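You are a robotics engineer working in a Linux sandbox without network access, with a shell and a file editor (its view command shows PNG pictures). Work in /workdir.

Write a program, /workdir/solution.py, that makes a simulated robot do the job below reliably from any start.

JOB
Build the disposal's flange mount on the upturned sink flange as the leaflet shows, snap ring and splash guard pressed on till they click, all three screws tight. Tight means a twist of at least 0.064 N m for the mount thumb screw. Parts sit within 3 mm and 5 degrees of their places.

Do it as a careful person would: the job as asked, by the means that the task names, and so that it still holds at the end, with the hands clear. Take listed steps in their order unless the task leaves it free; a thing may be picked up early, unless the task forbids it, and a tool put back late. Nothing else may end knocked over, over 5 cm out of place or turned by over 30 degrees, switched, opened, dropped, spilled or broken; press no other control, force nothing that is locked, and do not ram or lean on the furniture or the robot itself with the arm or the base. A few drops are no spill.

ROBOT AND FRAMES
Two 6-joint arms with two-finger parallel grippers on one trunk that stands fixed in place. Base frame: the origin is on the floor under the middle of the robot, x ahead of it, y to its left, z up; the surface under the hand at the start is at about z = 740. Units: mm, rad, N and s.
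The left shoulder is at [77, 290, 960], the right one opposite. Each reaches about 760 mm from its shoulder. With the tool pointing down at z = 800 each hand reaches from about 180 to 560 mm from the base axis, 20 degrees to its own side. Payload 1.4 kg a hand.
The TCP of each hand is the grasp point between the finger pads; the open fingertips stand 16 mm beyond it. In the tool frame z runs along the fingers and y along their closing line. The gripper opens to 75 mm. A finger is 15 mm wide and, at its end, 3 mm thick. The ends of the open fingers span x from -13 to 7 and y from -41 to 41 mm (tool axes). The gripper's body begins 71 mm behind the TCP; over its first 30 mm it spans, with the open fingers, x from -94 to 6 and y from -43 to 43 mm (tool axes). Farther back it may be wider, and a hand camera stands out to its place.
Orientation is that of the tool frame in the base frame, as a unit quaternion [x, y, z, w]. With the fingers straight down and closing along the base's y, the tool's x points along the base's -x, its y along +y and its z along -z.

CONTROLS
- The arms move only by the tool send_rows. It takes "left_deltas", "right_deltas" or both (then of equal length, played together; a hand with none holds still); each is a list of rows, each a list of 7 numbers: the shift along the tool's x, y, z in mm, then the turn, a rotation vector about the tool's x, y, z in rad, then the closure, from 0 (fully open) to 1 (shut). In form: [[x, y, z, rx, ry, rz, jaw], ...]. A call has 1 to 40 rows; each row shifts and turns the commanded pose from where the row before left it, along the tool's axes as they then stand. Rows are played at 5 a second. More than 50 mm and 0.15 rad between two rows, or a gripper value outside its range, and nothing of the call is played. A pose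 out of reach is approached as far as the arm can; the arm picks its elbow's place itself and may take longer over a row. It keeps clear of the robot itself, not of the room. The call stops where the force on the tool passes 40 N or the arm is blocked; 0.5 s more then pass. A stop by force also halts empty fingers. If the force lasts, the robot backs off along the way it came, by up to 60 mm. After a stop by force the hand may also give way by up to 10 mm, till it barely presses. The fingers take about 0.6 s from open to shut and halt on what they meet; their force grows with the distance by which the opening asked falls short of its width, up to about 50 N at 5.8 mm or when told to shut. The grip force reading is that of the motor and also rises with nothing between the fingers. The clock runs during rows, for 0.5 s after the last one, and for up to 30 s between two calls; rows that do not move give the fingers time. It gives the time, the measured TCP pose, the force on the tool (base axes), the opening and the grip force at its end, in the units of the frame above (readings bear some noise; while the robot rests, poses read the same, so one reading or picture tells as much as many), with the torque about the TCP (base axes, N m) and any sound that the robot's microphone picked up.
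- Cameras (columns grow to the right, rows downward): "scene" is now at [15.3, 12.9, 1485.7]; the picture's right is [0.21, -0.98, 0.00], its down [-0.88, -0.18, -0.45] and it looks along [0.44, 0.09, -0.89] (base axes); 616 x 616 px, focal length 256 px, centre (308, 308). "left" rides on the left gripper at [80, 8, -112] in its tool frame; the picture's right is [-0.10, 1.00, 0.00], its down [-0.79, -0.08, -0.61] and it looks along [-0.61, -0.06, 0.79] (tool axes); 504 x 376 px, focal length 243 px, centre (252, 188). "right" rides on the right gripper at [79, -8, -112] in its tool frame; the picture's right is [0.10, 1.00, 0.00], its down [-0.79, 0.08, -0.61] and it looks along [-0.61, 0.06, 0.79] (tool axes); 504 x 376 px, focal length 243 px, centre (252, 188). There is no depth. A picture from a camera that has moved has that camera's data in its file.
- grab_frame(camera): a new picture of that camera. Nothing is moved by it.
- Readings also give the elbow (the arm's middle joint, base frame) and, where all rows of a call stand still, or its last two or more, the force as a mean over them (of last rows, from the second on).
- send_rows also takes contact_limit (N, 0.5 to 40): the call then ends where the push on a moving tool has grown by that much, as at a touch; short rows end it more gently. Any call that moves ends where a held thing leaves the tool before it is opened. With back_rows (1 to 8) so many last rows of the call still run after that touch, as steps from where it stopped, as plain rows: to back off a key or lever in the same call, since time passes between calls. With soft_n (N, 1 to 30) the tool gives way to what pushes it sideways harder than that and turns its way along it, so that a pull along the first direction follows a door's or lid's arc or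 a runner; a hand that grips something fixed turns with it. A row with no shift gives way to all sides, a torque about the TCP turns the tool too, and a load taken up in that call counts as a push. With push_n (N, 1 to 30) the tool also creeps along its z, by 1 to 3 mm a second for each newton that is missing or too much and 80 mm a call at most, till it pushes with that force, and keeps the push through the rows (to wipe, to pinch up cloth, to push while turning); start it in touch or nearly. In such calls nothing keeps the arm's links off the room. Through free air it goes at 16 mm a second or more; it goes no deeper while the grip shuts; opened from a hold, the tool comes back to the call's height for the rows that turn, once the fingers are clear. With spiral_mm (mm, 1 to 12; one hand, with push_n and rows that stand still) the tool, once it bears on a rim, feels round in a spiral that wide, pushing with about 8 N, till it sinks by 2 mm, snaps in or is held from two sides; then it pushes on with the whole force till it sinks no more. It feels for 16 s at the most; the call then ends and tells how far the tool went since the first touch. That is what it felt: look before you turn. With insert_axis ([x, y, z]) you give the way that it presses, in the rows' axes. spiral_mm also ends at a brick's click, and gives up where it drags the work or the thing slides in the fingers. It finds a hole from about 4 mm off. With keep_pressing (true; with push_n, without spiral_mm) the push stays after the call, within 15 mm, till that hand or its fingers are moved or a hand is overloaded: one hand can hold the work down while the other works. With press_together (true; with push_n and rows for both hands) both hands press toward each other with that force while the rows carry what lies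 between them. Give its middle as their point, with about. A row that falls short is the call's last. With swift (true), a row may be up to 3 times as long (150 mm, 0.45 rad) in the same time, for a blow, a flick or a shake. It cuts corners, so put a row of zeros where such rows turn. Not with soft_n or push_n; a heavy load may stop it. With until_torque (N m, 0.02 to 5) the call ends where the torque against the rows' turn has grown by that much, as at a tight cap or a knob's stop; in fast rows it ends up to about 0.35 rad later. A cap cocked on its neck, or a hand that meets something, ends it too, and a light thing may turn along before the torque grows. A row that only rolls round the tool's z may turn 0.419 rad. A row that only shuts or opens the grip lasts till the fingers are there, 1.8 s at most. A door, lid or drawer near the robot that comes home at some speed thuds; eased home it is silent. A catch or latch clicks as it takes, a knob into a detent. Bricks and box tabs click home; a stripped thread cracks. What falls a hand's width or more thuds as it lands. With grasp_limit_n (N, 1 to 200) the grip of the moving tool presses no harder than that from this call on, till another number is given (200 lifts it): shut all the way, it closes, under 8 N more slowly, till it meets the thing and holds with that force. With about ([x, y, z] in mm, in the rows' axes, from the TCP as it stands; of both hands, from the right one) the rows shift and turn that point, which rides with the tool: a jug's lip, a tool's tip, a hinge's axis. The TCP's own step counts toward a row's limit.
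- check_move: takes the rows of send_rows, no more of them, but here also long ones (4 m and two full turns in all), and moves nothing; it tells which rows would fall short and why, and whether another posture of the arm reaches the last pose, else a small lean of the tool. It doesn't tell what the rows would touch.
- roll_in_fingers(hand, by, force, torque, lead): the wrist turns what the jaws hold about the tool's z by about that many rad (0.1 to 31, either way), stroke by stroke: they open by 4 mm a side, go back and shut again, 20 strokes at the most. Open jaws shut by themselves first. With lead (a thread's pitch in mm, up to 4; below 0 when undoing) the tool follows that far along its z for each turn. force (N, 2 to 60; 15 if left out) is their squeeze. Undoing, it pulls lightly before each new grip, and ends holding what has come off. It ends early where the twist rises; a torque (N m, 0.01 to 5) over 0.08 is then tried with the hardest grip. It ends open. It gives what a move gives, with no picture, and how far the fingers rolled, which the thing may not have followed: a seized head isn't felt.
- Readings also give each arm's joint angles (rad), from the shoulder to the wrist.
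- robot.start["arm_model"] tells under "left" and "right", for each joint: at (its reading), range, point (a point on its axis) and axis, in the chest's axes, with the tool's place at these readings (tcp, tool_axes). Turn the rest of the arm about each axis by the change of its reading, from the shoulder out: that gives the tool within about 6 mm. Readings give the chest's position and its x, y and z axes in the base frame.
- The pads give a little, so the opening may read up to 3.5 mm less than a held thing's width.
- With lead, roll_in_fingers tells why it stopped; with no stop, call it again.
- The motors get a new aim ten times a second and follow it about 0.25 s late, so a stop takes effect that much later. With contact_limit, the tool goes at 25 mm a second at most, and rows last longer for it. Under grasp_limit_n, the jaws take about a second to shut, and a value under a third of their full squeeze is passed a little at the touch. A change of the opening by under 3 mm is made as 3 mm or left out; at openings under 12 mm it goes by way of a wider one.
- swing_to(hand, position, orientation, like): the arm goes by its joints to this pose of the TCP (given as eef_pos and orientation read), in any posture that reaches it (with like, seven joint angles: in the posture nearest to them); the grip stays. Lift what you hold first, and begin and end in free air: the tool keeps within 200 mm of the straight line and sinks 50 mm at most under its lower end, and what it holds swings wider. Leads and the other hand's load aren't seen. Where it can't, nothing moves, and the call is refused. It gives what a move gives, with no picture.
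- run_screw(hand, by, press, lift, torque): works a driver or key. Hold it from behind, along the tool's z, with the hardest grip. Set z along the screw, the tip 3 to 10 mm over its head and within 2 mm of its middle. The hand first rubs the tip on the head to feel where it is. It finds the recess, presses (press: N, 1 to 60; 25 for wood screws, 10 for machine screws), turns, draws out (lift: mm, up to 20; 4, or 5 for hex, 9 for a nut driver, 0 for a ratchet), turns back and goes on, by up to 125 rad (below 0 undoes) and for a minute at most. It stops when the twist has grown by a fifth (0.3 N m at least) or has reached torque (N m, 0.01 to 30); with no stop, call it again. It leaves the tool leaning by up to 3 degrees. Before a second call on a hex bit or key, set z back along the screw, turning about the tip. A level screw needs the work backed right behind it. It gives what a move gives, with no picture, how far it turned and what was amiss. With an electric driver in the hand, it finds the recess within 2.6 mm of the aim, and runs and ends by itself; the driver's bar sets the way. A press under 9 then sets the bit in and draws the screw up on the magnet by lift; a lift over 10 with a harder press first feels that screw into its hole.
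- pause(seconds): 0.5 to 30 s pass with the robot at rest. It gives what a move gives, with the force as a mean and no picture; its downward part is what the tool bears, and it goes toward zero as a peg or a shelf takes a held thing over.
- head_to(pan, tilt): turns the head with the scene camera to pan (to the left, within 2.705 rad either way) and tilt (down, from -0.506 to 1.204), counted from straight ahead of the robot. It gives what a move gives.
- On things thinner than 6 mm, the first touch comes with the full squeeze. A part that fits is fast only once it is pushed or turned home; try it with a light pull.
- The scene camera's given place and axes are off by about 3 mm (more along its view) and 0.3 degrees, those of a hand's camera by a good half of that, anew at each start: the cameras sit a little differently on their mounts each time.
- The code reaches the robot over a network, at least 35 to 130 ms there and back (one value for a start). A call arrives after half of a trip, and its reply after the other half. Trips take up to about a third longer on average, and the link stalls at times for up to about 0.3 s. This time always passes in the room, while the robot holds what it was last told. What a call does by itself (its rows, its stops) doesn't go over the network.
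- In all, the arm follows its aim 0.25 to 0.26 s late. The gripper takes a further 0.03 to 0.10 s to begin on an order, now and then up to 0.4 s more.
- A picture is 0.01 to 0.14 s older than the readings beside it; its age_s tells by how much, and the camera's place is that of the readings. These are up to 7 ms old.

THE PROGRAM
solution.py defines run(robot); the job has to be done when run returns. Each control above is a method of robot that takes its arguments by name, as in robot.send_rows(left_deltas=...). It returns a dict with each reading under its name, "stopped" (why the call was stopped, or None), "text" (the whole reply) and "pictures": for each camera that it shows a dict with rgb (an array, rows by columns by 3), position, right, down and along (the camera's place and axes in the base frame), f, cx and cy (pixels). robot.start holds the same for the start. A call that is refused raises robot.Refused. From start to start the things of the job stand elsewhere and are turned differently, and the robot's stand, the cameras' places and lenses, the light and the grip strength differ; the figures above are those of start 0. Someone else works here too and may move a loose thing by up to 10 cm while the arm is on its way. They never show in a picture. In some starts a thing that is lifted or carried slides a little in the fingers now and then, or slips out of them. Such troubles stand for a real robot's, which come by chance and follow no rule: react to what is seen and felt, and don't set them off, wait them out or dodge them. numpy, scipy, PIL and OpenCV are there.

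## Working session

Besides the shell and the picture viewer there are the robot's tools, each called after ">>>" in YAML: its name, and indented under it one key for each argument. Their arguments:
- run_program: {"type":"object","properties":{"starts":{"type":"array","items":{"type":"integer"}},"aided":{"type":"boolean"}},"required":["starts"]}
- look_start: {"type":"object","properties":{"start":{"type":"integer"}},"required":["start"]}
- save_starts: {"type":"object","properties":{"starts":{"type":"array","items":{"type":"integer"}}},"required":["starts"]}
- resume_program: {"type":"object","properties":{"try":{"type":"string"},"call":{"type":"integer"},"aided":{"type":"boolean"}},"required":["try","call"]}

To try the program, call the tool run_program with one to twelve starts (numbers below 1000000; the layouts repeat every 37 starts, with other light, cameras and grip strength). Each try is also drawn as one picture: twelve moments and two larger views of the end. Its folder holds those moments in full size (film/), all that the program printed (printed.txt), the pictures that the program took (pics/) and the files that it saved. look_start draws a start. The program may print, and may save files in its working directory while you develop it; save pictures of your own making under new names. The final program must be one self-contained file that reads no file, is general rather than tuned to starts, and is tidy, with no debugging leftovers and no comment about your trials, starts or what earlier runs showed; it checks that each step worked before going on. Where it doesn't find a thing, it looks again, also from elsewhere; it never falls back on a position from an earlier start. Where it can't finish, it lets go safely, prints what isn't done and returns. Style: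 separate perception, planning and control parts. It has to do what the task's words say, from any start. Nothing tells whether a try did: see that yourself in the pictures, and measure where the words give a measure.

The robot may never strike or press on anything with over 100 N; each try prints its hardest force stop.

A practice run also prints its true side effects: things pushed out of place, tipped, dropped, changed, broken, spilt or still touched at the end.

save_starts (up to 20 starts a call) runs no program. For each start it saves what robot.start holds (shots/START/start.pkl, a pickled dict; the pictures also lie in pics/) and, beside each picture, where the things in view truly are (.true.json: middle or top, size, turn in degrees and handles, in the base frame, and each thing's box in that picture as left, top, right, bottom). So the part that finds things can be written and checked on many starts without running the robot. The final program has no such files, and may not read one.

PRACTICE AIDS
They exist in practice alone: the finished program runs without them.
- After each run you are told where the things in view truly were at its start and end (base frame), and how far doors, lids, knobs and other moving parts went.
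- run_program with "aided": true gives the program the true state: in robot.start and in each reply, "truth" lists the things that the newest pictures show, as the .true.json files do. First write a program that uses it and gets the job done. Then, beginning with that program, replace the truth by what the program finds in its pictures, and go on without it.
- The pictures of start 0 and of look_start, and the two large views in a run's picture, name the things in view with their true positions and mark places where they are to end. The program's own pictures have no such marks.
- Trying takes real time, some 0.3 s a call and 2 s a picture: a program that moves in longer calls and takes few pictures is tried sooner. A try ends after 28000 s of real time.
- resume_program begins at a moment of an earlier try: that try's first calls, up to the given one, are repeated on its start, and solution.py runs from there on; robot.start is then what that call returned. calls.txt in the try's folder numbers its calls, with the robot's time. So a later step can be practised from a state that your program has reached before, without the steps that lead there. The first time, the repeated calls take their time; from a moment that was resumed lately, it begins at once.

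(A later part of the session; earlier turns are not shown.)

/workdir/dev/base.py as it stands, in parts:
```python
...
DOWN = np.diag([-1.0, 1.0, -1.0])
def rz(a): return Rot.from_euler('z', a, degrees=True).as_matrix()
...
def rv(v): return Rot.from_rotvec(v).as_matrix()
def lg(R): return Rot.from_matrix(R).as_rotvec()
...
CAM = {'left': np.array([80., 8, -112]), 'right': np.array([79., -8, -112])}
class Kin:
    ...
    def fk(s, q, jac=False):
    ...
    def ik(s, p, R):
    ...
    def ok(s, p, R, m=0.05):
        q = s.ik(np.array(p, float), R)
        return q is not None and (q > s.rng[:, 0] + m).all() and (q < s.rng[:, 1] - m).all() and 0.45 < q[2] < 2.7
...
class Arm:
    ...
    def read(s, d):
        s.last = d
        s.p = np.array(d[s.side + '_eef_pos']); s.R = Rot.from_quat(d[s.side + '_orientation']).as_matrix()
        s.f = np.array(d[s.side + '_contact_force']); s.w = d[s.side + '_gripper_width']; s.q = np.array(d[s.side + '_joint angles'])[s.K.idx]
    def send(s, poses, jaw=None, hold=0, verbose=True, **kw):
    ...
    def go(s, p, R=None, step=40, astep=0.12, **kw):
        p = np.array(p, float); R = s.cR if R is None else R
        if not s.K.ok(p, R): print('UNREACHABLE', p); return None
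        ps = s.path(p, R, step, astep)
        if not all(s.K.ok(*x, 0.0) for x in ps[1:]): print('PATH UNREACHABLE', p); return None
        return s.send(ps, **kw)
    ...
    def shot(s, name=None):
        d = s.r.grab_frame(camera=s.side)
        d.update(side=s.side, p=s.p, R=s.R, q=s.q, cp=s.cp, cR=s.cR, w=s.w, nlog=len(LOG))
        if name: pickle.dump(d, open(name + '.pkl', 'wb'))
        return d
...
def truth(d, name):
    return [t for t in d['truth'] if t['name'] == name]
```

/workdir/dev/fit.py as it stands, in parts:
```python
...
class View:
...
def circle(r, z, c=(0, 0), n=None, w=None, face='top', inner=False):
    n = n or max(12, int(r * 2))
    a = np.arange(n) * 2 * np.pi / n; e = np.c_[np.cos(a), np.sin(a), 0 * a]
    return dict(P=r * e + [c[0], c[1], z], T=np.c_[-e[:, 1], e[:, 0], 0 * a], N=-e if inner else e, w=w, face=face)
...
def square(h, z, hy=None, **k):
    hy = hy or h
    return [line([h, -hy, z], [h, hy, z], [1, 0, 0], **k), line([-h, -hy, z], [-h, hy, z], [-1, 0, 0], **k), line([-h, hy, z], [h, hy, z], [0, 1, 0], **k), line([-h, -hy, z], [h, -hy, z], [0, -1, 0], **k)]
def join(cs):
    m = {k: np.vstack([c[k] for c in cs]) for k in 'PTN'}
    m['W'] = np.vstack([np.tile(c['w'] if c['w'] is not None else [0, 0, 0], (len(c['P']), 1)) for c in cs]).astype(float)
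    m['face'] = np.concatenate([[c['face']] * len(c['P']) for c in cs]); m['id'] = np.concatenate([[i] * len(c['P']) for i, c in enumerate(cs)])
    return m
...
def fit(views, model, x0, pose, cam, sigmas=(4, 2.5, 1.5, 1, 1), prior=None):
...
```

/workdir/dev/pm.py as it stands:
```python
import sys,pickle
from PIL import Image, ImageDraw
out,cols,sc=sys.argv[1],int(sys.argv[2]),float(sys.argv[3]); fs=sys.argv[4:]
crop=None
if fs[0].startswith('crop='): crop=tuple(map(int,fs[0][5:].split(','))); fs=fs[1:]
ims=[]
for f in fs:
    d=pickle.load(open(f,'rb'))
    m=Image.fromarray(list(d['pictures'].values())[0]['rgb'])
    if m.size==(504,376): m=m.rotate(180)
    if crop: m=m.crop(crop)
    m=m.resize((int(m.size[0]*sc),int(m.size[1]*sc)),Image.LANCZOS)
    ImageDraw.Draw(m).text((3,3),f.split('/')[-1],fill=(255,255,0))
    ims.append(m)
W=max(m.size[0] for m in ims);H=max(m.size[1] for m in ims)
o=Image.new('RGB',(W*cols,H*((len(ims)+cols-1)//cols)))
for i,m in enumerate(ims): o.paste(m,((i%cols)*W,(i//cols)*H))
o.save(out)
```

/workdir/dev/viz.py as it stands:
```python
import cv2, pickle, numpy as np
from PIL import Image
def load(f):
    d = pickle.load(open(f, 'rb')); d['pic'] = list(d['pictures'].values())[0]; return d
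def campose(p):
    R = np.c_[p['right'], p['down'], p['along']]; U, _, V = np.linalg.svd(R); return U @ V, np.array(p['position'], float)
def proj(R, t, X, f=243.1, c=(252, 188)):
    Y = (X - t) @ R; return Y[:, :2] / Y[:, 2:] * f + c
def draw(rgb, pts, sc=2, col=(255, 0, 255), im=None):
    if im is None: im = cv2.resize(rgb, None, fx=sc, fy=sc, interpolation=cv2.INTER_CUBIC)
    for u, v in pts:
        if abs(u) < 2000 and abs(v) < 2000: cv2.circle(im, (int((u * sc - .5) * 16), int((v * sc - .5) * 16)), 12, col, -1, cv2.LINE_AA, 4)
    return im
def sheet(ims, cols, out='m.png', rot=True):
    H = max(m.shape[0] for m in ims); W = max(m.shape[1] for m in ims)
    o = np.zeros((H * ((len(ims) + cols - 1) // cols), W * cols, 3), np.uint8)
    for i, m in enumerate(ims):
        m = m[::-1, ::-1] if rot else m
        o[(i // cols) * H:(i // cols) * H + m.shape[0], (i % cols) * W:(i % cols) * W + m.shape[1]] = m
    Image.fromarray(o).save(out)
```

View /workdir/m.png

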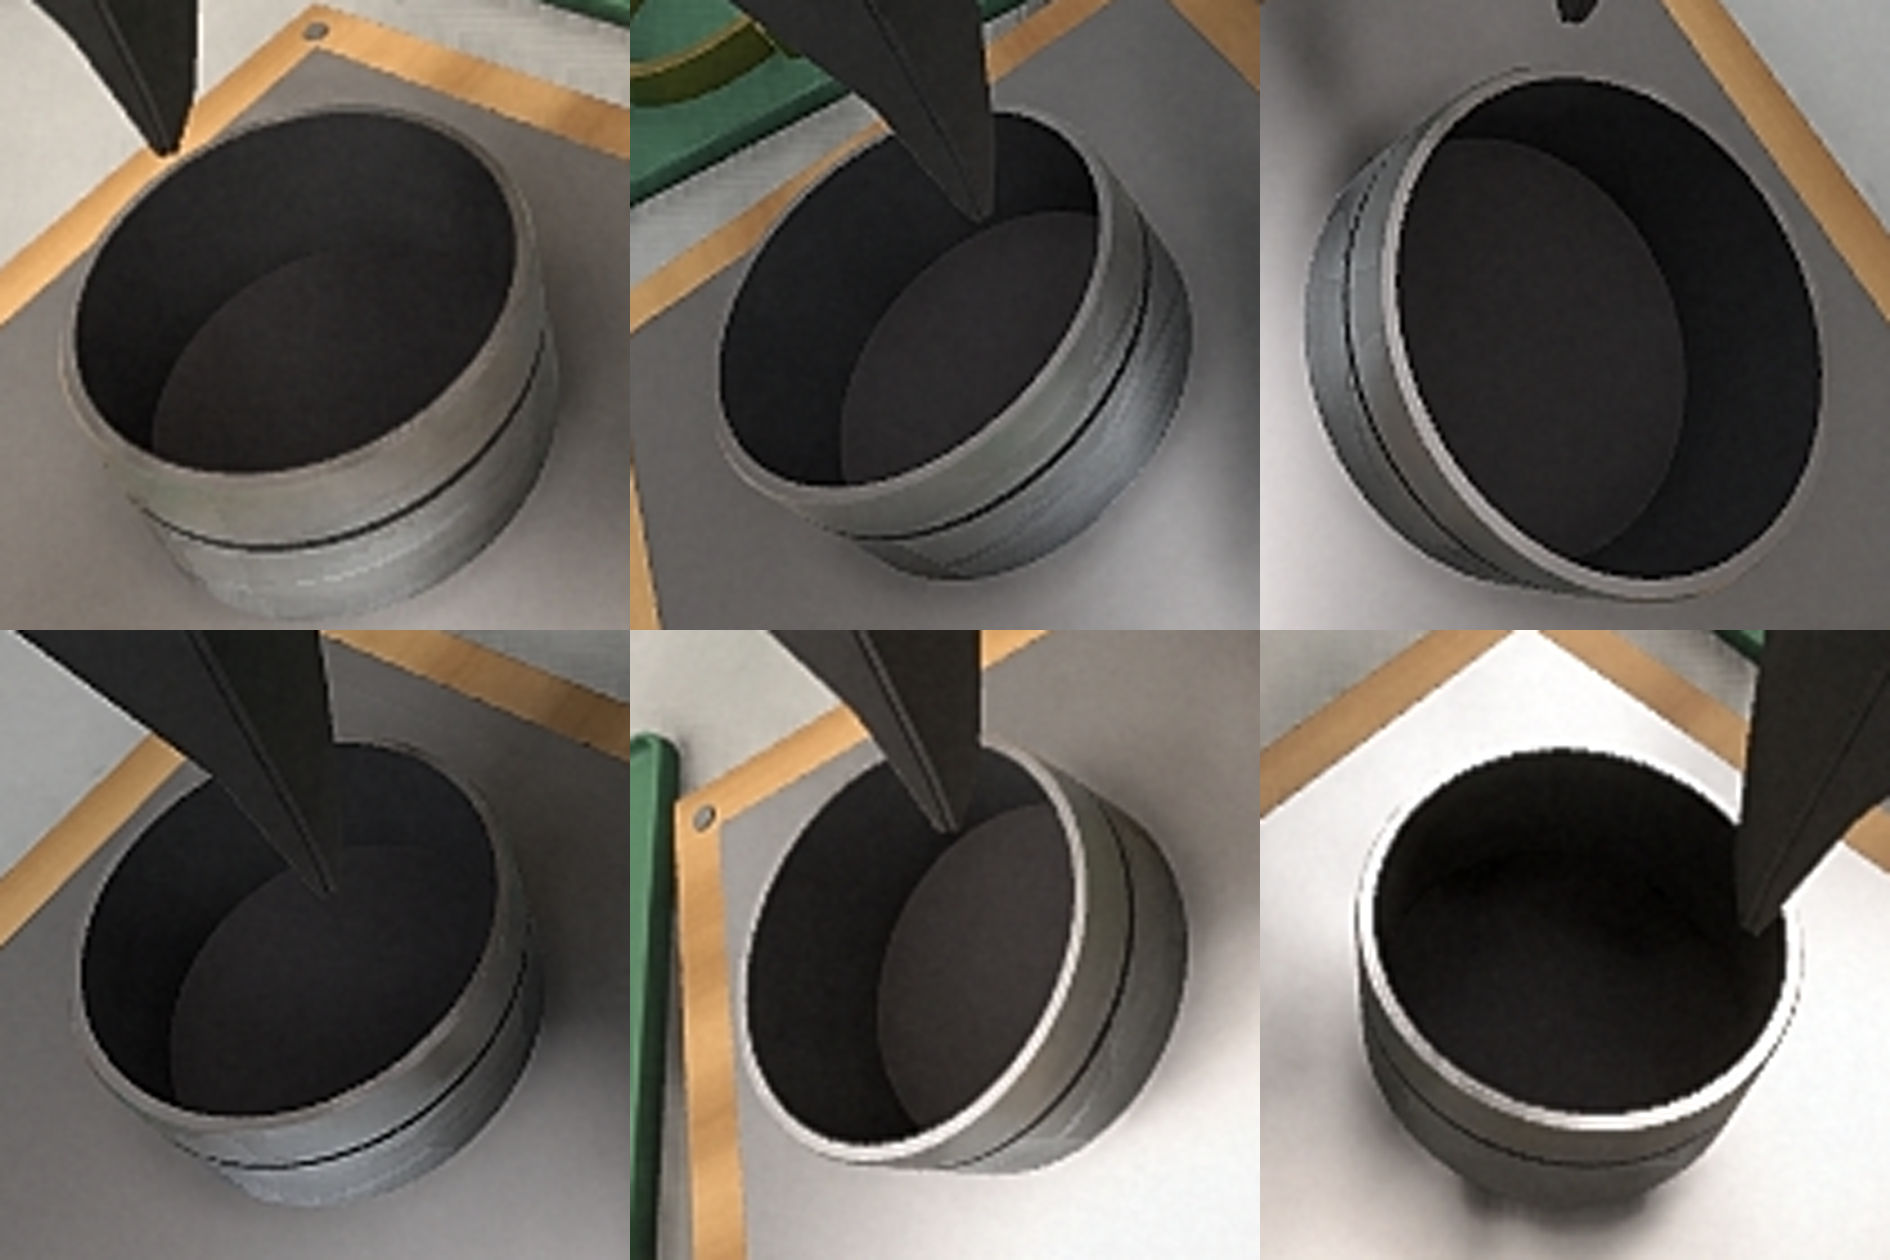

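```bash
cd /workdir; cat > dev/t.py <<'E'
exec(open('dev/base.py').read()); exec(open('dev/viz.py').read()); exec(open('dev/fit.py').read())
import functools
WOOD=[0,1,0]
@functools.lru_cache(64)
def board(g):
    h,a,t,ri,gr,top,f,gz=g
    cs=square(100,h,w=WOOD,face='sil')+square(a,h+t,w=[0,-1,0],face='sil')+square(a,h,w=[0,-1,0],face='bottom')+[circle(ri,top,inner=True,w=[1,0,0],n=80)]
    cs+=[circle(gr,gz+.8,w=[1,0,0],face='bottom'),circle(gr,gz-.8,w=[-1,0,0],face='bottom')][:0]
    return join(cs),[(0,0,ri,42,h,top)]
G=np.array([30,82,2,39,42,74,243.1,55.])
C=pickle.load(open('dev/cams0.pkl','rb'))
out={}
for f in C:
    v=View(load(f)); t=truth(v.d,'upturned sink flange')[0]
    Ro,to=rz(t['yaw']),np.array([*t['centre'][:2],740.])
    cam=lambda x,k:(C[f][0]@rv(x[:3]/300),C[f][1]+x[3:])
    x,r,M=fit([v],lambda x:board(tuple(G)),np.zeros(6),lambda x,k:(Ro,to),cam,(3,2,1.5,1,1))
    out[f]=cam(x,0)+(np.median(np.abs(r.fun)),)
print(np.sort([o[2] for o in out.values()])[::10])
pickle.dump(out,open('dev/cams1.pkl','wb'))
C=out
for key in ('start7/left','start7/right','start17/left','start17/right','start36/left','start36/right'):
    fs=[f for f in C if key in f][::2]
    V=[View(load(f)) for f in fs]; t=truth(V[0].d,'upturned sink flange')[0]
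    Ro,to=rz(t['yaw']),np.array([*t['centre'][:2],740.])
    def cam(x,k):
        V[k].f=x[6]
        return (C[fs[k]][0]@rv(x[8+6*k:11+6*k]/300),C[fs[k]][1]+x[11+6*k:14+6*k])
    x,r,M=fit(V,lambda x:board(tuple(x[:8])),np.r_[G,np.zeros(6*len(V))],lambda x,k:(Ro,to),cam,(1.5,1,1),prior=lambda x:np.r_[(x[5]-74)*10,x[7]-60,x[4]-42])
    print(key,x[:8],np.median(np.abs(r.fun)))
E
time python3 dev/t.py
cat > dev/t2.py <<'E'
exec(open('dev/base.py').read()); exec(open('dev/viz.py').read()); exec(open('dev/fit.py').read())
C=pickle.load(open('dev/cams1.pkl','rb'))
for key in ('start7/left','start7/right','start17/left','start17/right','start36/left','start36/right'):
    fs=[f for f in C if key in f]; D=[load(f) for f in fs]; side=D[0]['side']
    st=pickle.load(open(fs[0].rsplit('/',1)[0]+'/start.pkl','rb')); K=Kin(st['arm_model'][side],np.array(st['chest position']))
    Q=[K.ik(d['p'],d['R']) for d in D]
    J=[K.fk(q,True) for q in Q]
    tr=truth(D[0],'upturned sink flange')[0]; c=np.array([*tr['centre'][:2],740.])
    def res(x,full):
        out=[]
        for f,d,q,j in zip(fs,D,Q,J):
            Rc,tc=campose(d['pic']); p0,R0=j[:2]
            dq=x[:6]/100
            if full:
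                P,A=j[3],j[4]
                com=[(P[1]+P[2])/2,(P[2]+P[3])/2,P[3],P[4],p0+R0@[-35,0,-100]]; ms=[1.3,1.0,.4,.4,.8]; first=[1,2,3,4,5]
                tau=np.array([sum(A[i]@np.cross(cc-P[i],[0,0,-9.81e-3*m]) for cc,m,ff in zip(com,ms,first) if ff>=i) for i in range(6)])
                dq=dq+tau*x[15:21]/1000+np.tanh((K.ik(d['cp'],d['cR'])-q)/0.004)*x[21:27]/1000
            p1,R1=K.fk(q+dq)
            Rm=R1@R0.T@Rc@rv(x[6:9]/300); tm=p1+R1@(R0.T@(tc-p0)+x[9:12])
            Rb=rz(x[14]); Rt=Rb@C[f][0]; tt=Rb@(C[f][1]-c)+c+[x[12],x[13],0]
            Pn=c+[0,0,50]; e=Rm@(Rt.T@(Pn-tt))+tm-Pn
            out.append(np.r_[e,lg(Rm@Rt.T)*200])
        return np.r_[np.ravel(out),x[6:15]*0.3,x[15:]*0.01]
    for full in (0,1):
        r=least_squares(res,np.zeros(27),args=(full,),loss='soft_l1'); x=r.x; E=r.fun[:6*len(fs)].reshape(-1,6)
        print(key,'off deg',np.degrees(x[:6]/100),'mount',x[6:12],'board',x[12:15],'\n     ',x[15:21],x[21:27],'rms',E.std(0))
E
python3 dev/t2.py
```

```text
[0.07 0.12 0.13 0.14 0.15 0.17 0.18 0.19 0.2  0.21 0.22 0.23 0.25 0.26 0.28 0.31 0.35 0.39]
start7/left [ 30.   82.    2.   39.   42.   74.  243.1  55. ] 0.1312764195178222
start7/right [ 30.   82.    2.   39.   42.   74.  243.1  55. ] 0.28133232102228584
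start17/left [ 30.   82.    2.   39.   42.   74.  243.1  55. ] 0.23965792571696287
start17/right [ 30.   82.    2.   39.   42.   74.  243.1  55. ] 0.18653033164962138
start36/left [ 30.   82.    2.   39.   42.   74.  243.1  55. ] 0.1619859335388134
start36/right [ 30.   82.    2.   39.   42.   74.  243.1  55. ] 0.26763183461183476
start7/left off deg [ 0.44  0.06  0.6  -0.63  1.85  1.11] mount [-0.27 -0.29 -0.07 -0.27 -0.35 -2.55] board [ 0.37 -0.44  0.4 ] 
      [0. 0. 0. 0. 0. 0.] [0. 0. 0. 0. 0. 0.] rms [0.91 0.94 0.92 0.82 0.75 0.68]
start7/left off deg [ 0.48 -0.95  1.34 -0.44  1.86  1.19] mount [ 0.37 -0.5  -0.34 -0.66 -0.14  0.31] board [ 0.08 -0.44  0.43] 
      [ -0.     1.25  -3.11  18.74  22.37 -66.54] [-3.   -0.24 -1.23 -1.82 -0.34 -0.83] rms [0.67 0.61 0.8  0.6  0.45 0.49]
start7/right off deg [-0.77  0.02  0.96  1.51  0.96  1.4 ] mount [-0.24  0.44 -0.07  2.8   0.63 -0.43] board [-3.67 -4.49 -0.12] 
      [0. 0. 0. 0. 0. 0.] [0. 0. 0. 0. 0. 0.] rms [1.3  1.03 0.82 1.3  1.34 0.82]
start7/right off deg [-0.62  0.22 -0.58  1.9   0.92  1.4 ] mount [ 0.12  0.04 -0.48  3.17  0.8   1.88] board [-2.8  -2.29  0.03] 
      [ -0.     0.27   1.36  15.88  13.06 -12.89] [-4.33 -0.87 -0.59 -0.47 -0.93 -1.08] rms [0.72 0.8  0.87 1.28 1.13 0.52]
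start17/left off deg [-0.46  0.3   0.03 -2.91 -1.08 -0.15] mount [ 0.06  0.02  0.11  1.39 -0.16 -2.3 ] board [14.49 -2.46 -0.67] 
      [0. 0. 0. 0. 0. 0.] [0. 0. 0. 0. 0. 0.] rms [1.09 1.13 1.64 1.03 0.94 0.76]
start17/left off deg [-0.17 -0.76 -1.28 -2.85 -0.99 -0.04] mount [ 0.22 -0.07  0.06  1.53 -0.22 -1.96] board [11.88 -3.55 -0.88] 
      [ 0.    1.5   4.99  0.49 19.88 -1.94] [-3.25 -1.81  0.74 -0.67 -1.18 -0.22] rms [1.07 0.9  1.55 0.79 0.94 0.67]
start17/right off deg [ 0.81  0.56  0.25  3.59  4.14 -0.5 ] mount [-1.16  0.34 -0.46  0.09  1.4  -1.59] board [-12.27  -6.29  -0.29] 
      [0. 0. 0. 0. 0. 0.] [0. 0. 0. 0. 0. 0.] rms [1.2  1.01 1.28 1.39 0.82 0.91]
start17/right off deg [ 0.82  1.47 -0.64  4.07  4.17 -0.45] mount [-0.68  0.38 -0.49  0.02  1.46  0.33] board [-9.78 -4.34 -0.3 ] 
      [  0.    -0.51  -1.87  14.71  11.56 -12.53] [-4.36 -0.85  0.32 -0.73 -1.16 -0.7 ] rms [0.63 0.86 1.23 1.31 0.61 0.7 ]
start36/left off deg [-1.23  0.46  0.28  1.09 -1.    0.77] mount [-0.24  0.32  0.43  2.42 -0.41 -6.15] board [-1.66  1.12  1.21] 
      [0. 0. 0. 0. 0. 0.] [0. 0. 0. 0. 0. 0.] rms [1.22 1.17 1.47 1.06 0.65 0.76]
start36/left off deg [-1.2   0.05  0.21  1.52 -0.99  0.68] mount [ 0.16  0.41  0.56  2.23 -0.49 -2.29] board [-0.25  0.05  1.12] 
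      [ 0.    0.81 -2.85 21.58 16.61  7.58] [-2.98 -0.7  -0.64 -0.21 -0.02 -0.9 ] rms [0.79 1.25 1.36 0.6  0.6  0.46]
start36/right off deg [ 0.24  0.06  0.74 -1.09  0.48  0.1 ] mount [ 0.48  0.24 -0.57 -1.58  1.38 -2.53] board [1.37 1.45 0.79] 
      [0. 0. 0. 0. 0. 0.] [0. 0. 0. 0. 0. 0.] rms [1.2  1.2  1.17 0.65 1.32 0.82]
start36/right off deg [ 0.28 -1.08  1.14 -1.14  0.47  0.13] mount [ 0.83  0.14 -0.46 -1.21  1.16 -0.8 ] board [1.22 1.2  0.79] 
      [-0.    1.77 -1.81 15.7  18.2  20.66] [-3.68 -0.67  0.06  0.15  0.59 -1.52] rms [0.66 0.74 1.25 0.67 1.04 0.58]
real	0m16.758s
user	0m18.213s
sys	0m0.745s
```

```bash
cd /workdir; cat > dev/e4.py <<'E'
import sys
def run(robot):
    sys.stdout = open('out.txt', 'w')
    L, R = Arm(robot, 'left'), Arm(robot, 'right')
    rec = []
    for A, s in ((L, 1), (R, -1)):
      for p, Rt in (([450, 150 * s, 860], DOWN), ([300, 300 * s, 860], rz(60) @ DOWN)):
        A.go(p, Rt, hold=2)
        q0 = A.K.ik(A.cp, A.cR); seq = [5] * 8 + [-5] * 16 + [2] * 20 + [-30, 30, -30, 30]
        c = 0; rows = []
        for k in seq:
            c += k / 1000; sg = np.array([1, 1, 1, -1, 1, 1])
            A.send([A.K.fk(q0 + c * sg)], verbose=False)
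            rows.append(np.r_[c * 1000, (A.K.ik(A.p, A.R) - q0) * sg * 1000, A.f])
        print(A.side, p); print(np.round(rows, 1))
    sys.stdout.close(); sys.stdout = sys.__stdout__
E
cat dev/base.py dev/e4.py > solution.py
```

```text
(no output)
```

>>> run_program:
  starts: [7,17]

```text
start 7: the program ran to its end; ended at 158 s after 196 calls; force stops 0; side effects: none; picture: runs/008_start7/film.png
truly, at the start (base frame, mm): upturned sink flange middle [368.0, 29.0, 777.0], turned -78.0 degrees; fiber gasket middle [227.0, 335.0, 760.0], turned 81.0 degrees; backup ring middle [439.0, 296.0, 750.0], turned -92.0 degrees; mounting ring middle [462.0, -207.0, 752.0], turned -89.0 degrees; snap ring middle [329.0, -178.0, 756.0], turned 177.0 degrees; mount thumb screw middle [252.0, -327.0, 773.0], turned -89.0 degrees; mount thumb screw middle [302.0, -326.0, 773.0], turned -89.0 degrees; mount thumb screw middle [352.0, -324.0, 773.0], turned -89.0 degrees; splash guard middle [416.0, -321.0, 754.0], turned -89.0 degrees; backup ring tray middle [364.0, 298.0, 746.0], turned -92.0 degrees; mounting ring tray middle [375.0, -249.0, 751.0], turned -89.0 degrees
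truly, at the end (base frame, mm): upturned sink flange middle [368.0, 29.0, 777.0], turned -78.0 degrees; fiber gasket middle [227.0, 335.0, 760.0], turned 81.0 degrees; backup ring middle [439.0, 296.0, 750.0], turned -92.0 degrees; mounting ring middle [462.0, -207.0, 752.0], turned -89.0 degrees; snap ring middle [329.0, -178.0, 756.0], turned 177.0 degrees; mount thumb screw middle [252.0, -327.0, 773.0], turned -89.0 degrees; mount thumb screw middle [302.0, -326.0, 773.0], turned -89.0 degrees; mount thumb screw middle [352.0, -324.0, 773.0], turned -89.0 degrees; splash guard middle [416.0, -321.0, 754.0], turned -89.0 degrees; backup ring tray middle [364.0, 298.0, 746.0], turned -92.0 degrees; mounting ring tray middle [375.0, -249.0, 751.0], turned -89.0 degrees

start 17: the program ran to its end; ended at 158 s after 196 calls; force stops 0; side effects: none; picture: runs/008_start17/film.png
truly, at the start (base frame, mm): upturned sink flange middle [432.0, 2.0, 777.0], turned -84.0 degrees; fiber gasket middle [298.0, 297.0, 760.0], turned 144.0 degrees; backup ring middle [485.0, 312.0, 750.0], turned -16.0 degrees; mounting ring middle [511.0, -235.0, 752.0], turned -85.0 degrees; snap ring middle [333.0, -190.0, 759.0], turned 174.0 degrees; mount thumb screw middle [308.0, -367.0, 773.0], turned -85.0 degrees; mount thumb screw middle [358.0, -363.0, 773.0], turned -85.0 degrees; mount thumb screw middle [407.0, -359.0, 773.0], turned -85.0 degrees; splash guard middle [472.0, -352.0, 754.0], turned -85.0 degrees; mounting ring tray middle [426.0, -282.0, 751.0], turned -85.0 degrees; backup ring tray middle [411.0, 268.0, 746.0], turned -91.0 degrees
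truly, at the end (base frame, mm): upturned sink flange middle [432.0, 2.0, 777.0], turned -84.0 degrees; fiber gasket middle [298.0, 297.0, 760.0], turned 144.0 degrees; backup ring middle [485.0, 312.0, 750.0], turned -16.0 degrees; mounting ring middle [511.0, -235.0, 752.0], turned -85.0 degrees; snap ring middle [333.0, -190.0, 759.0], turned 174.0 degrees; mount thumb screw middle [308.0, -367.0, 773.0], turned -85.0 degrees; mount thumb screw middle [358.0, -363.0, 773.0], turned -85.0 degrees; mount thumb screw middle [407.0, -359.0, 773.0], turned -85.0 degrees; splash guard middle [472.0, -352.0, 754.0], turned -85.0 degrees; backup ring tray middle [411.0, 268.0, 746.0], turned -91.0 degrees; mounting ring tray middle [426.0, -282.0, 751.0], turned -85.0 degrees
```

```bash
cd /workdir; head -56 runs/008_start7/out.txt; python3 - <<'E'
import re,numpy as np
np.set_printoptions(precision=1,suppress=True,linewidth=150)
for r in ('7','17'):
    t=open(f'runs/008_start{r}/out.txt').read()
    for b in re.findall(r'\[\[(.*?)\]\]',t,re.S):
        a=np.array([float(x) for x in re.findall(r'-?\d+\.\d*',b)]).reshape(-1,10)
        e=a[:,1:7]-a[:,:1]
        print(r,'up5',e[6:8].mean(0),'dn5',e[20:24].mean(0),'up2',e[41:44].mean(0),'big',e[-2],e[-1])
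E
```

```text
left cmd [450. 150. 860.] err [0.2 0.6 3.8] rot [-0.46 -0.46  0.  ] f [-2.4  1.4  0.9] w 75.0 q [0.33 0.79 1.19 1.16 1.57 0.33] dq [ -2. -15.  11.  -6.  -4.  -2.] t 2.8
left [450, 150, 860]
[[  5.    0.8  -3.5   4.3   2.6   0.7  -1.2  -1.6   1.    1.1]
 [ 10.    5.8  -5.4   7.8  10.6   0.7   1.8   1.3  -0.7   1. ]
 [ 15.    9.8   0.9  10.1  12.8   7.    9.8  -2.1   0.7   0.7]
 [ 20.   15.2   4.2  19.5  21.1   7.5  11.2  -1.8   0.    1.3]
 [ 25.   16.8   9.7  23.9  25.8   9.9  10.9   0.    0.1   0. ]
 [ 30.   25.5  20.7  28.8  26.6  21.4  17.8  -2.4   1.2  -0.4]
 [ 35.   28.6  21.9  34.3  36.3  24.6  26.9  -2.3  -0.1   1.3]
 [ 40.   34.7  26.8  44.1  41.7  31.7  31.1  -3.2   0.9   0.3]
 [ 35.   34.2  25.4  44.6  40.8  31.6  32.6  -0.7  -0.1  -0.6]
 [ 30.   32.3  26.   43.1  38.1  31.   30.8  -1.1  -0.1   0.2]
 [ 25.   28.6  24.7  42.9  36.2  26.6  29.    0.3  -0.9  -0.2]
 [ 20.   23.6  24.2  34.7  29.   23.   25.9   1.5  -1.5   0.2]
 [ 15.   22.1  24.9  26.2  17.9  26.1  26.5  -1.1  -0.2  -1.1]
 [ 10.   15.4  22.7  19.3  13.8  13.2  17.6  -1.6   0.4  -0.8]
 [  5.    8.8  21.2  17.1  10.8  11.4  13.   -0.4  -1.5  -1.1]
 [ -0.    3.4  17.    4.    1.8   6.    9.5  -0.1  -0.5   0.1]
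 [ -5.   -0.4  14.7   1.8  -1.2   2.4  -2.4  -0.9   0.5  -0.5]
 [-10.   -7.5   6.4   2.1  -1.6  -1.3  -3.5   1.2  -0.8  -0.8]
 [-15.  -11.8   3.7  -8.3 -10.9  -6.3  -3.9  -0.4  -1.   -1.4]
 [-20.  -17.3  -2.2 -15.8 -17.4 -14.5 -13.3   2.7  -1.2   0.8]
 [-25.  -19.   -2.2 -29.  -30.7 -14.6 -15.    0.5  -0.4  -0.8]
 [-30.  -24.9  -7.1 -27.  -29.4 -21.6 -24.9   2.    0.7   0. ]
 [-35.  -28.8 -19.4 -25.4 -28.2 -26.2 -26.6   1.1  -0.5  -0.6]
 [-40.  -33.6 -19.3 -32.4 -35.9 -30.7 -27.3   0.4   0.2  -1. ]
 [-38.  -33.7 -18.3 -33.7 -36.2 -30.7 -27.5  -0.1   0.1  -0.4]
 [-36.  -33.8 -17.9 -34.5 -36.6 -30.7 -27.5   0.7  -0.7   0.1]
 [-34.  -32.7 -18.9 -33.  -34.2 -30.1 -30.4   1.3  -0.3  -0.2]
 [-32.  -32.  -19.3 -32.2 -31.9 -29.5 -29.7   1.3  -0.5   0.2]
 [-30.  -30.7 -18.8 -32.  -31.1 -29.5 -28.4   0.    0.3   0. ]
 [-28.  -29.5 -19.8 -30.5 -28.7 -28.9 -29.2   1.3   0.1   0.1]
 [-26.  -29.1 -19.5 -30.3 -28.2 -28.9 -28.8   1.1   0.7   0.5]
 [-24.  -28.4 -19.9 -29.5 -27.8 -28.8 -28.1   1.4  -0.5  -0.4]
 [-22.  -27.8 -19.4 -30.  -27.8 -28.9 -29.5   0.8  -0.2  -0.3]
 [-20.  -24.4 -20.2 -17.6 -19.3 -25.6 -28.2   1.7  -0.4   0.6]
 [-18.  -22.6 -21.2 -13.8 -13.9 -26.9 -26.3   0.9  -1.9   0.1]
 [-16.  -18.2 -19.8 -16.5 -20.7 -22.3 -26.   -0.6   0.3   0.2]
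 [-14.  -17.6 -19.4 -17.2 -21.  -22.3 -25.4  -0.2   1.3   0.4]
 [-12.  -17.9 -20.2 -16.1 -18.2 -23.6 -25.7   1.9  -0.8  -0.2]
 [-10.  -14.7 -19.8 -14.7 -12.5 -22.3 -22.5   1.4  -0.6   0.8]
 [ -8.  -13.4 -15.4 -12.8 -15.6 -19.  -15.3  -1.   -0.6  -0.1]
 [ -6.  -10.  -15.5 -12.4 -11.5 -17.8 -15.8   0.1  -0.1   0.6]
 [ -4.   -9.7 -15.3 -12.7 -11.6 -17.7 -15.6  -0.2  -0.1  -0.1]
 [ -2.   -7.2 -16.4  -2.9  -3.4 -15.8 -13.1  -3.1   1.2   0.3]
 [  0.   -6.1 -14.5  -1.7   0.9 -13.2  -6.   -0.6   1.4   0.7]
 [-30.  -23.2 -15.6 -29.9 -32.6 -27.4 -25.1  -2.    0.6   0.3]
 [  0.   -9.4 -15.4 -14.3  -6.9 -11.4  -9.3   1.   -0.1   0.1]
 [-30.  -22.6 -16.1 -32.6 -35.7 -27.4 -24.4   2.2  -1.3  -0.4]
 [  0.   -8.6 -13.2 -10.   -6.7 -11.3  -6.5   0.3   0.2   0.8]]
left cmd [300. 300. 860.] err [-0.3 -0.7  0.7] rot [-0.17  0.3  -0.67] f [1.4 0.8 0.3] w 75.0 q [-0.14  0.1   2.22  0.83  1.57  0.89] dq [ 4.  5. -8.  8. -2. -8.] t 42.9
left [300, 300, 860]
[[  5.    4.    5.1  -3.9  -5.1  -0.3  -7.6  -0.1  -0.4   0.4]
 [ 10.    7.8   5.7   2.4   2.2   4.1   3.3   0.8   0.    0. ]
 [ 15.    8.7   5.8  12.4  12.2   4.1   4.2   0.7   0.2  -0.3]
 [ 20.   17.9  14.7  13.6  14.8  11.7  16.2   0.8  -0.1  -0.3]
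7 up5 [ -5.8 -13.2   1.7   1.5  -9.3  -8.5] dn5 [ 5.9 20.5  4.1  1.5  9.2  9.1] up2 [ -5.7 -13.4  -3.8  -2.7 -13.6  -9.6] big [ 7.4 13.9 -2.6 -5.7  2.6  5.6] [ -8.6 -13.2 -10.   -6.7 -11.3  -6.5]
7 up5 [ -5.4  -9.1  -2.1  -2.3 -11.8  -9.5] dn5 [ 8.2 10.5  6.3  2.8  8.4  9.9] up2 [ -4.7  -1.9  -6.5  -0.6 -12.1  -9.4] big [ 4.2 18.1 11.8  8.8  5.6 -0.2] [-5.5 -5.7 -2.4  4.8 -5.7 -5.4]
7 up5 [ -3.9 -15.   -5.2  -0.1  -8.8  -7.7] dn5 [ 3.1 17.2  8.   4.9  3.8  7.3] up2 [ -4.7 -10.3  -9.4  -7.7  -8.1  -5.4] big [ 4.6 13.3 17.   5.   2.1  4.7] [-11.4 -16.2  -2.2   2.5 -12.   -9.3]
7 up5 [ -5.3  -4.8 -10.1  -8.1 -10.4  -7.6] dn5 [2.3 8.4 9.4 3.8 3.3 4.1] up2 [ -3.4  -8.8  -7.1  -8.2 -11.3  -5.1] big [ 9.8 15.3  7.2 -3.1  4.3  7.1] [ -1.5  -7.6 -13.3  -9.3  -8.9  -4.2]
17 up5 [ -3.6 -15.2   1.2   0.4  -7.8  -9.1] dn5 [ 5.1 17.7  7.7  4.6  8.9  7.3] up2 [ -3.5 -13.7  -9.4  -7.2  -7.4  -8.1] big [ 8.8 14.   7.2  2.2  8.4  2.9] [ -3.7 -17.3  -2.3   0.7  -3.7  -7.7]
17 up5 [ -4.9 -11.4  -4.8  -6.9  -7.3  -9. ] dn5 [ 5.6 11.5  6.   3.1  9.3  5.4] up2 [-4.3 -5.9 -4.4 -2.5 -8.5 -9.6] big [ 7.8 19.2  7.6  5.2  7.5  0.7] [ -7.7  -9.6  -7.4  -3.4  -7.6 -12.1]
17 up5 [ -2.3 -12.   -6.7  -4.7  -6.9  -5.9] dn5 [ 4.1 16.2  7.9  4.9  9.9  6.2] up2 [ -3.3 -16.2  -2.6  -1.6  -9.1  -9.2] big [ 8.1 15.3 12.1  7.1  5.8  2.2] [ -3.2 -13.8   0.7   4.6  -2.4  -3.2]
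17 up5 [ -4.2  -7.8  -6.7  -6.7 -10.8  -6.1] dn5 [ 4.2 12.9  5.6  3.6  9.   4.2] up2 [ -2.  -11.   -3.8  -5.2 -10.   -7.9] big [11.7  6.5 10.1  1.4  8.5  9.1] [ -1.2 -12.6 -11.1 -11.5  -7.1  -5.7]
```

```bash
cd /workdir; cat > dev/e5.py <<'E'
import sys
def orbit(A, name, c, n, rng, dist=(170, 230), zmin=800):
    poses = []
    for _ in range(20000):
        if len(poses) == n: break
        Rt = rv(np.r_[rng.normal(0, 0.4, 2), 0] + [0, -0.25, 0]) @ rz(rng.uniform(-120, 120)) @ DOWN
        a, b = np.radians(rng.uniform(16, 26)), np.radians(rng.uniform(-20, 20))
        ray = Rt @ np.array([-np.sin(a), np.sin(b), np.cos(a)])
        p = c - rng.uniform(*dist) * ray - Rt @ CAM[A.side]
        cam = p + Rt @ CAM[A.side]
        if p[2] > zmin and p[0] > 230 and cam[0] > 210 and cam[2] > 860 and -ray[2] > 0.45 and -Rt[2, 2] > 0.6 and A.K.ok(p, Rt, 0.12): poses.append((p, Rt))
    poses.sort(key=lambda x: A.K.ik(*x)[5])
    for k, (p, Rt) in enumerate(poses):
        A.go(np.r_[A.cp[:2], max(A.cp[2], 850)])
        if A.go(np.r_[p[:2], max(p[2], 850)], Rt) and A.go(p, Rt, hold=1): A.shot('%s%02d' % (name, k))
def run(robot):
    sys.stdout = open('out.txt', 'w')
    L, R = Arm(robot, 'left'), Arm(robot, 'right')
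    rng = np.random.default_rng(1)
    T = lambda n: np.array(truth(robot.start, n)[0]['centre'])
    pickle.dump(robot.start, open('start.pkl', 'wb'))
    L.go([300, 300, 950], DOWN, jaw=1); R.go([300, -300, 950], DOWN, jaw=1)
    orbit(L, 'gasket', T('fiber gasket'), 10, rng, (190, 250))
    orbit(L, 'backup', T('backup ring'), 10, rng, (200, 260))
    orbit(L, 'ltray', T('backup ring tray'), 6, rng, (330, 420))
    L.go([300, 300, 950], DOWN)
    orbit(R, 'mount', T('mounting ring'), 10, rng, (175, 220))
    orbit(R, 'snap', T('snap ring'), 10, rng, (170, 220), 805)
    orbit(R, 'guard', T('splash guard'), 10, rng, (170, 230), 835)
    sc = sorted([t['centre'] for t in truth(robot.start, 'mount thumb screw')])
    orbit(R, 'screw', np.array(sc[1]), 10, rng, (170, 230), 835)
    orbit(R, 'rtray', T('mounting ring tray'), 6, rng, (330, 420))
    sys.stdout.close(); sys.stdout = sys.__stdout__
E
cat dev/base.py dev/e5.py > solution.py
```

```text
(no output)
```

>>> run_program:
  starts: [7,17]
  aided: true

```text
start 7: the program ran to its end; ended at 328 s after 294 calls; force stops 0; side effects: none; picture: runs/009_start7/film.png
truly, at the start (base frame, mm): upturned sink flange middle [368.0, 29.0, 777.0], turned -78.0 degrees; fiber gasket middle [227.0, 335.0, 760.0], turned 81.0 degrees; backup ring middle [439.0, 296.0, 750.0], turned -92.0 degrees; mounting ring middle [462.0, -207.0, 752.0], turned -89.0 degrees; snap ring middle [329.0, -178.0, 756.0], turned 177.0 degrees; mount thumb screw middle [252.0, -327.0, 773.0], turned -89.0 degrees; mount thumb screw middle [302.0, -326.0, 773.0], turned -89.0 degrees; mount thumb screw middle [352.0, -324.0, 773.0], turned -89.0 degrees; splash guard middle [416.0, -321.0, 754.0], turned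 -89.0 degrees; backup ring tray middle [364.0, 298.0, 746.0], turned -92.0 degrees; mounting ring tray middle [375.0, -249.0, 751.0], turned -89.0 degrees
truly, at the end (base frame, mm): upturned sink flange middle [368.0, 29.0, 777.0], turned -78.0 degrees; fiber gasket middle [227.0, 335.0, 760.0], turned 81.0 degrees; backup ring middle [439.0, 296.0, 750.0], turned -92.0 degrees; mounting ring middle [462.0, -207.0, 752.0], turned -89.0 degrees; snap ring middle [329.0, -178.0, 756.0], turned 177.0 degrees; mount thumb screw middle [252.0, -327.0, 773.0], turned -89.0 degrees; mount thumb screw middle [302.0, -326.0, 773.0], turned -89.0 degrees; mount thumb screw middle [352.0, -324.0, 773.0], turned -89.0 degrees; splash guard middle [416.0, -321.0, 754.0], turned -89.0 degrees; backup ring tray middle [364.0, 298.0, 746.0], turned -92.0 degrees; mounting ring tray middle [375.0, -249.0, 751.0], turned -89.0 degrees

start 17: the program ran to its end; ended at 326 s after 295 calls; force stops 0; side effects: none; picture: runs/009_start17/film.png
truly, at the start (base frame, mm): upturned sink flange middle [432.0, 2.0, 777.0], turned -84.0 degrees; fiber gasket middle [298.0, 297.0, 760.0], turned 144.0 degrees; backup ring middle [485.0, 312.0, 750.0], turned -16.0 degrees; mounting ring middle [511.0, -235.0, 752.0], turned -85.0 degrees; snap ring middle [333.0, -190.0, 759.0], turned 174.0 degrees; mount thumb screw middle [308.0, -367.0, 773.0], turned -85.0 degrees; mount thumb screw middle [358.0, -363.0, 773.0], turned -85.0 degrees; mount thumb screw middle [407.0, -359.0, 773.0], turned -85.0 degrees; splash guard middle [472.0, -352.0, 754.0], turned -85.0 degrees; mounting ring tray middle [426.0, -282.0, 751.0], turned -85.0 degrees;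 backup ring tray middle [411.0, 268.0, 746.0], turned -91.0 degrees
truly, at the end (base frame, mm): upturned sink flange middle [432.0, 2.0, 777.0], turned -84.0 degrees; fiber gasket middle [298.0, 297.0, 760.0], turned 144.0 degrees; backup ring middle [485.0, 312.0, 750.0], turned -16.0 degrees; mounting ring middle [511.0, -235.0, 752.0], turned -85.0 degrees; snap ring middle [333.0, -190.0, 759.0], turned 174.0 degrees; mount thumb screw middle [308.0, -367.0, 773.0], turned -85.0 degrees; mount thumb screw middle [358.0, -363.0, 773.0], turned -85.0 degrees; mount thumb screw middle [407.0, -359.0, 773.0], turned -85.0 degrees; splash guard middle [472.0, -352.0, 754.0], turned -85.0 degrees; backup ring tray middle [411.0, 268.0, 746.0], turned -91.0 degrees; mounting ring tray middle [426.0, -282.0, 751.0], turned -85.0 degrees
```

```bash
cd /workdir; grep -h -E "STOP|TEXT|UNREACH" runs/009*/out.txt | cut -c1-200; R=runs/009_start17; python3 dev/pm.py m.png 5 1.5 crop=120,170,384,376 $R/snap??.pkl $R/guard0[0-4].pkl $R/screw??.pkl runs/009_start7/gasket0[0-4].pkl
```

```text
(no output)
```

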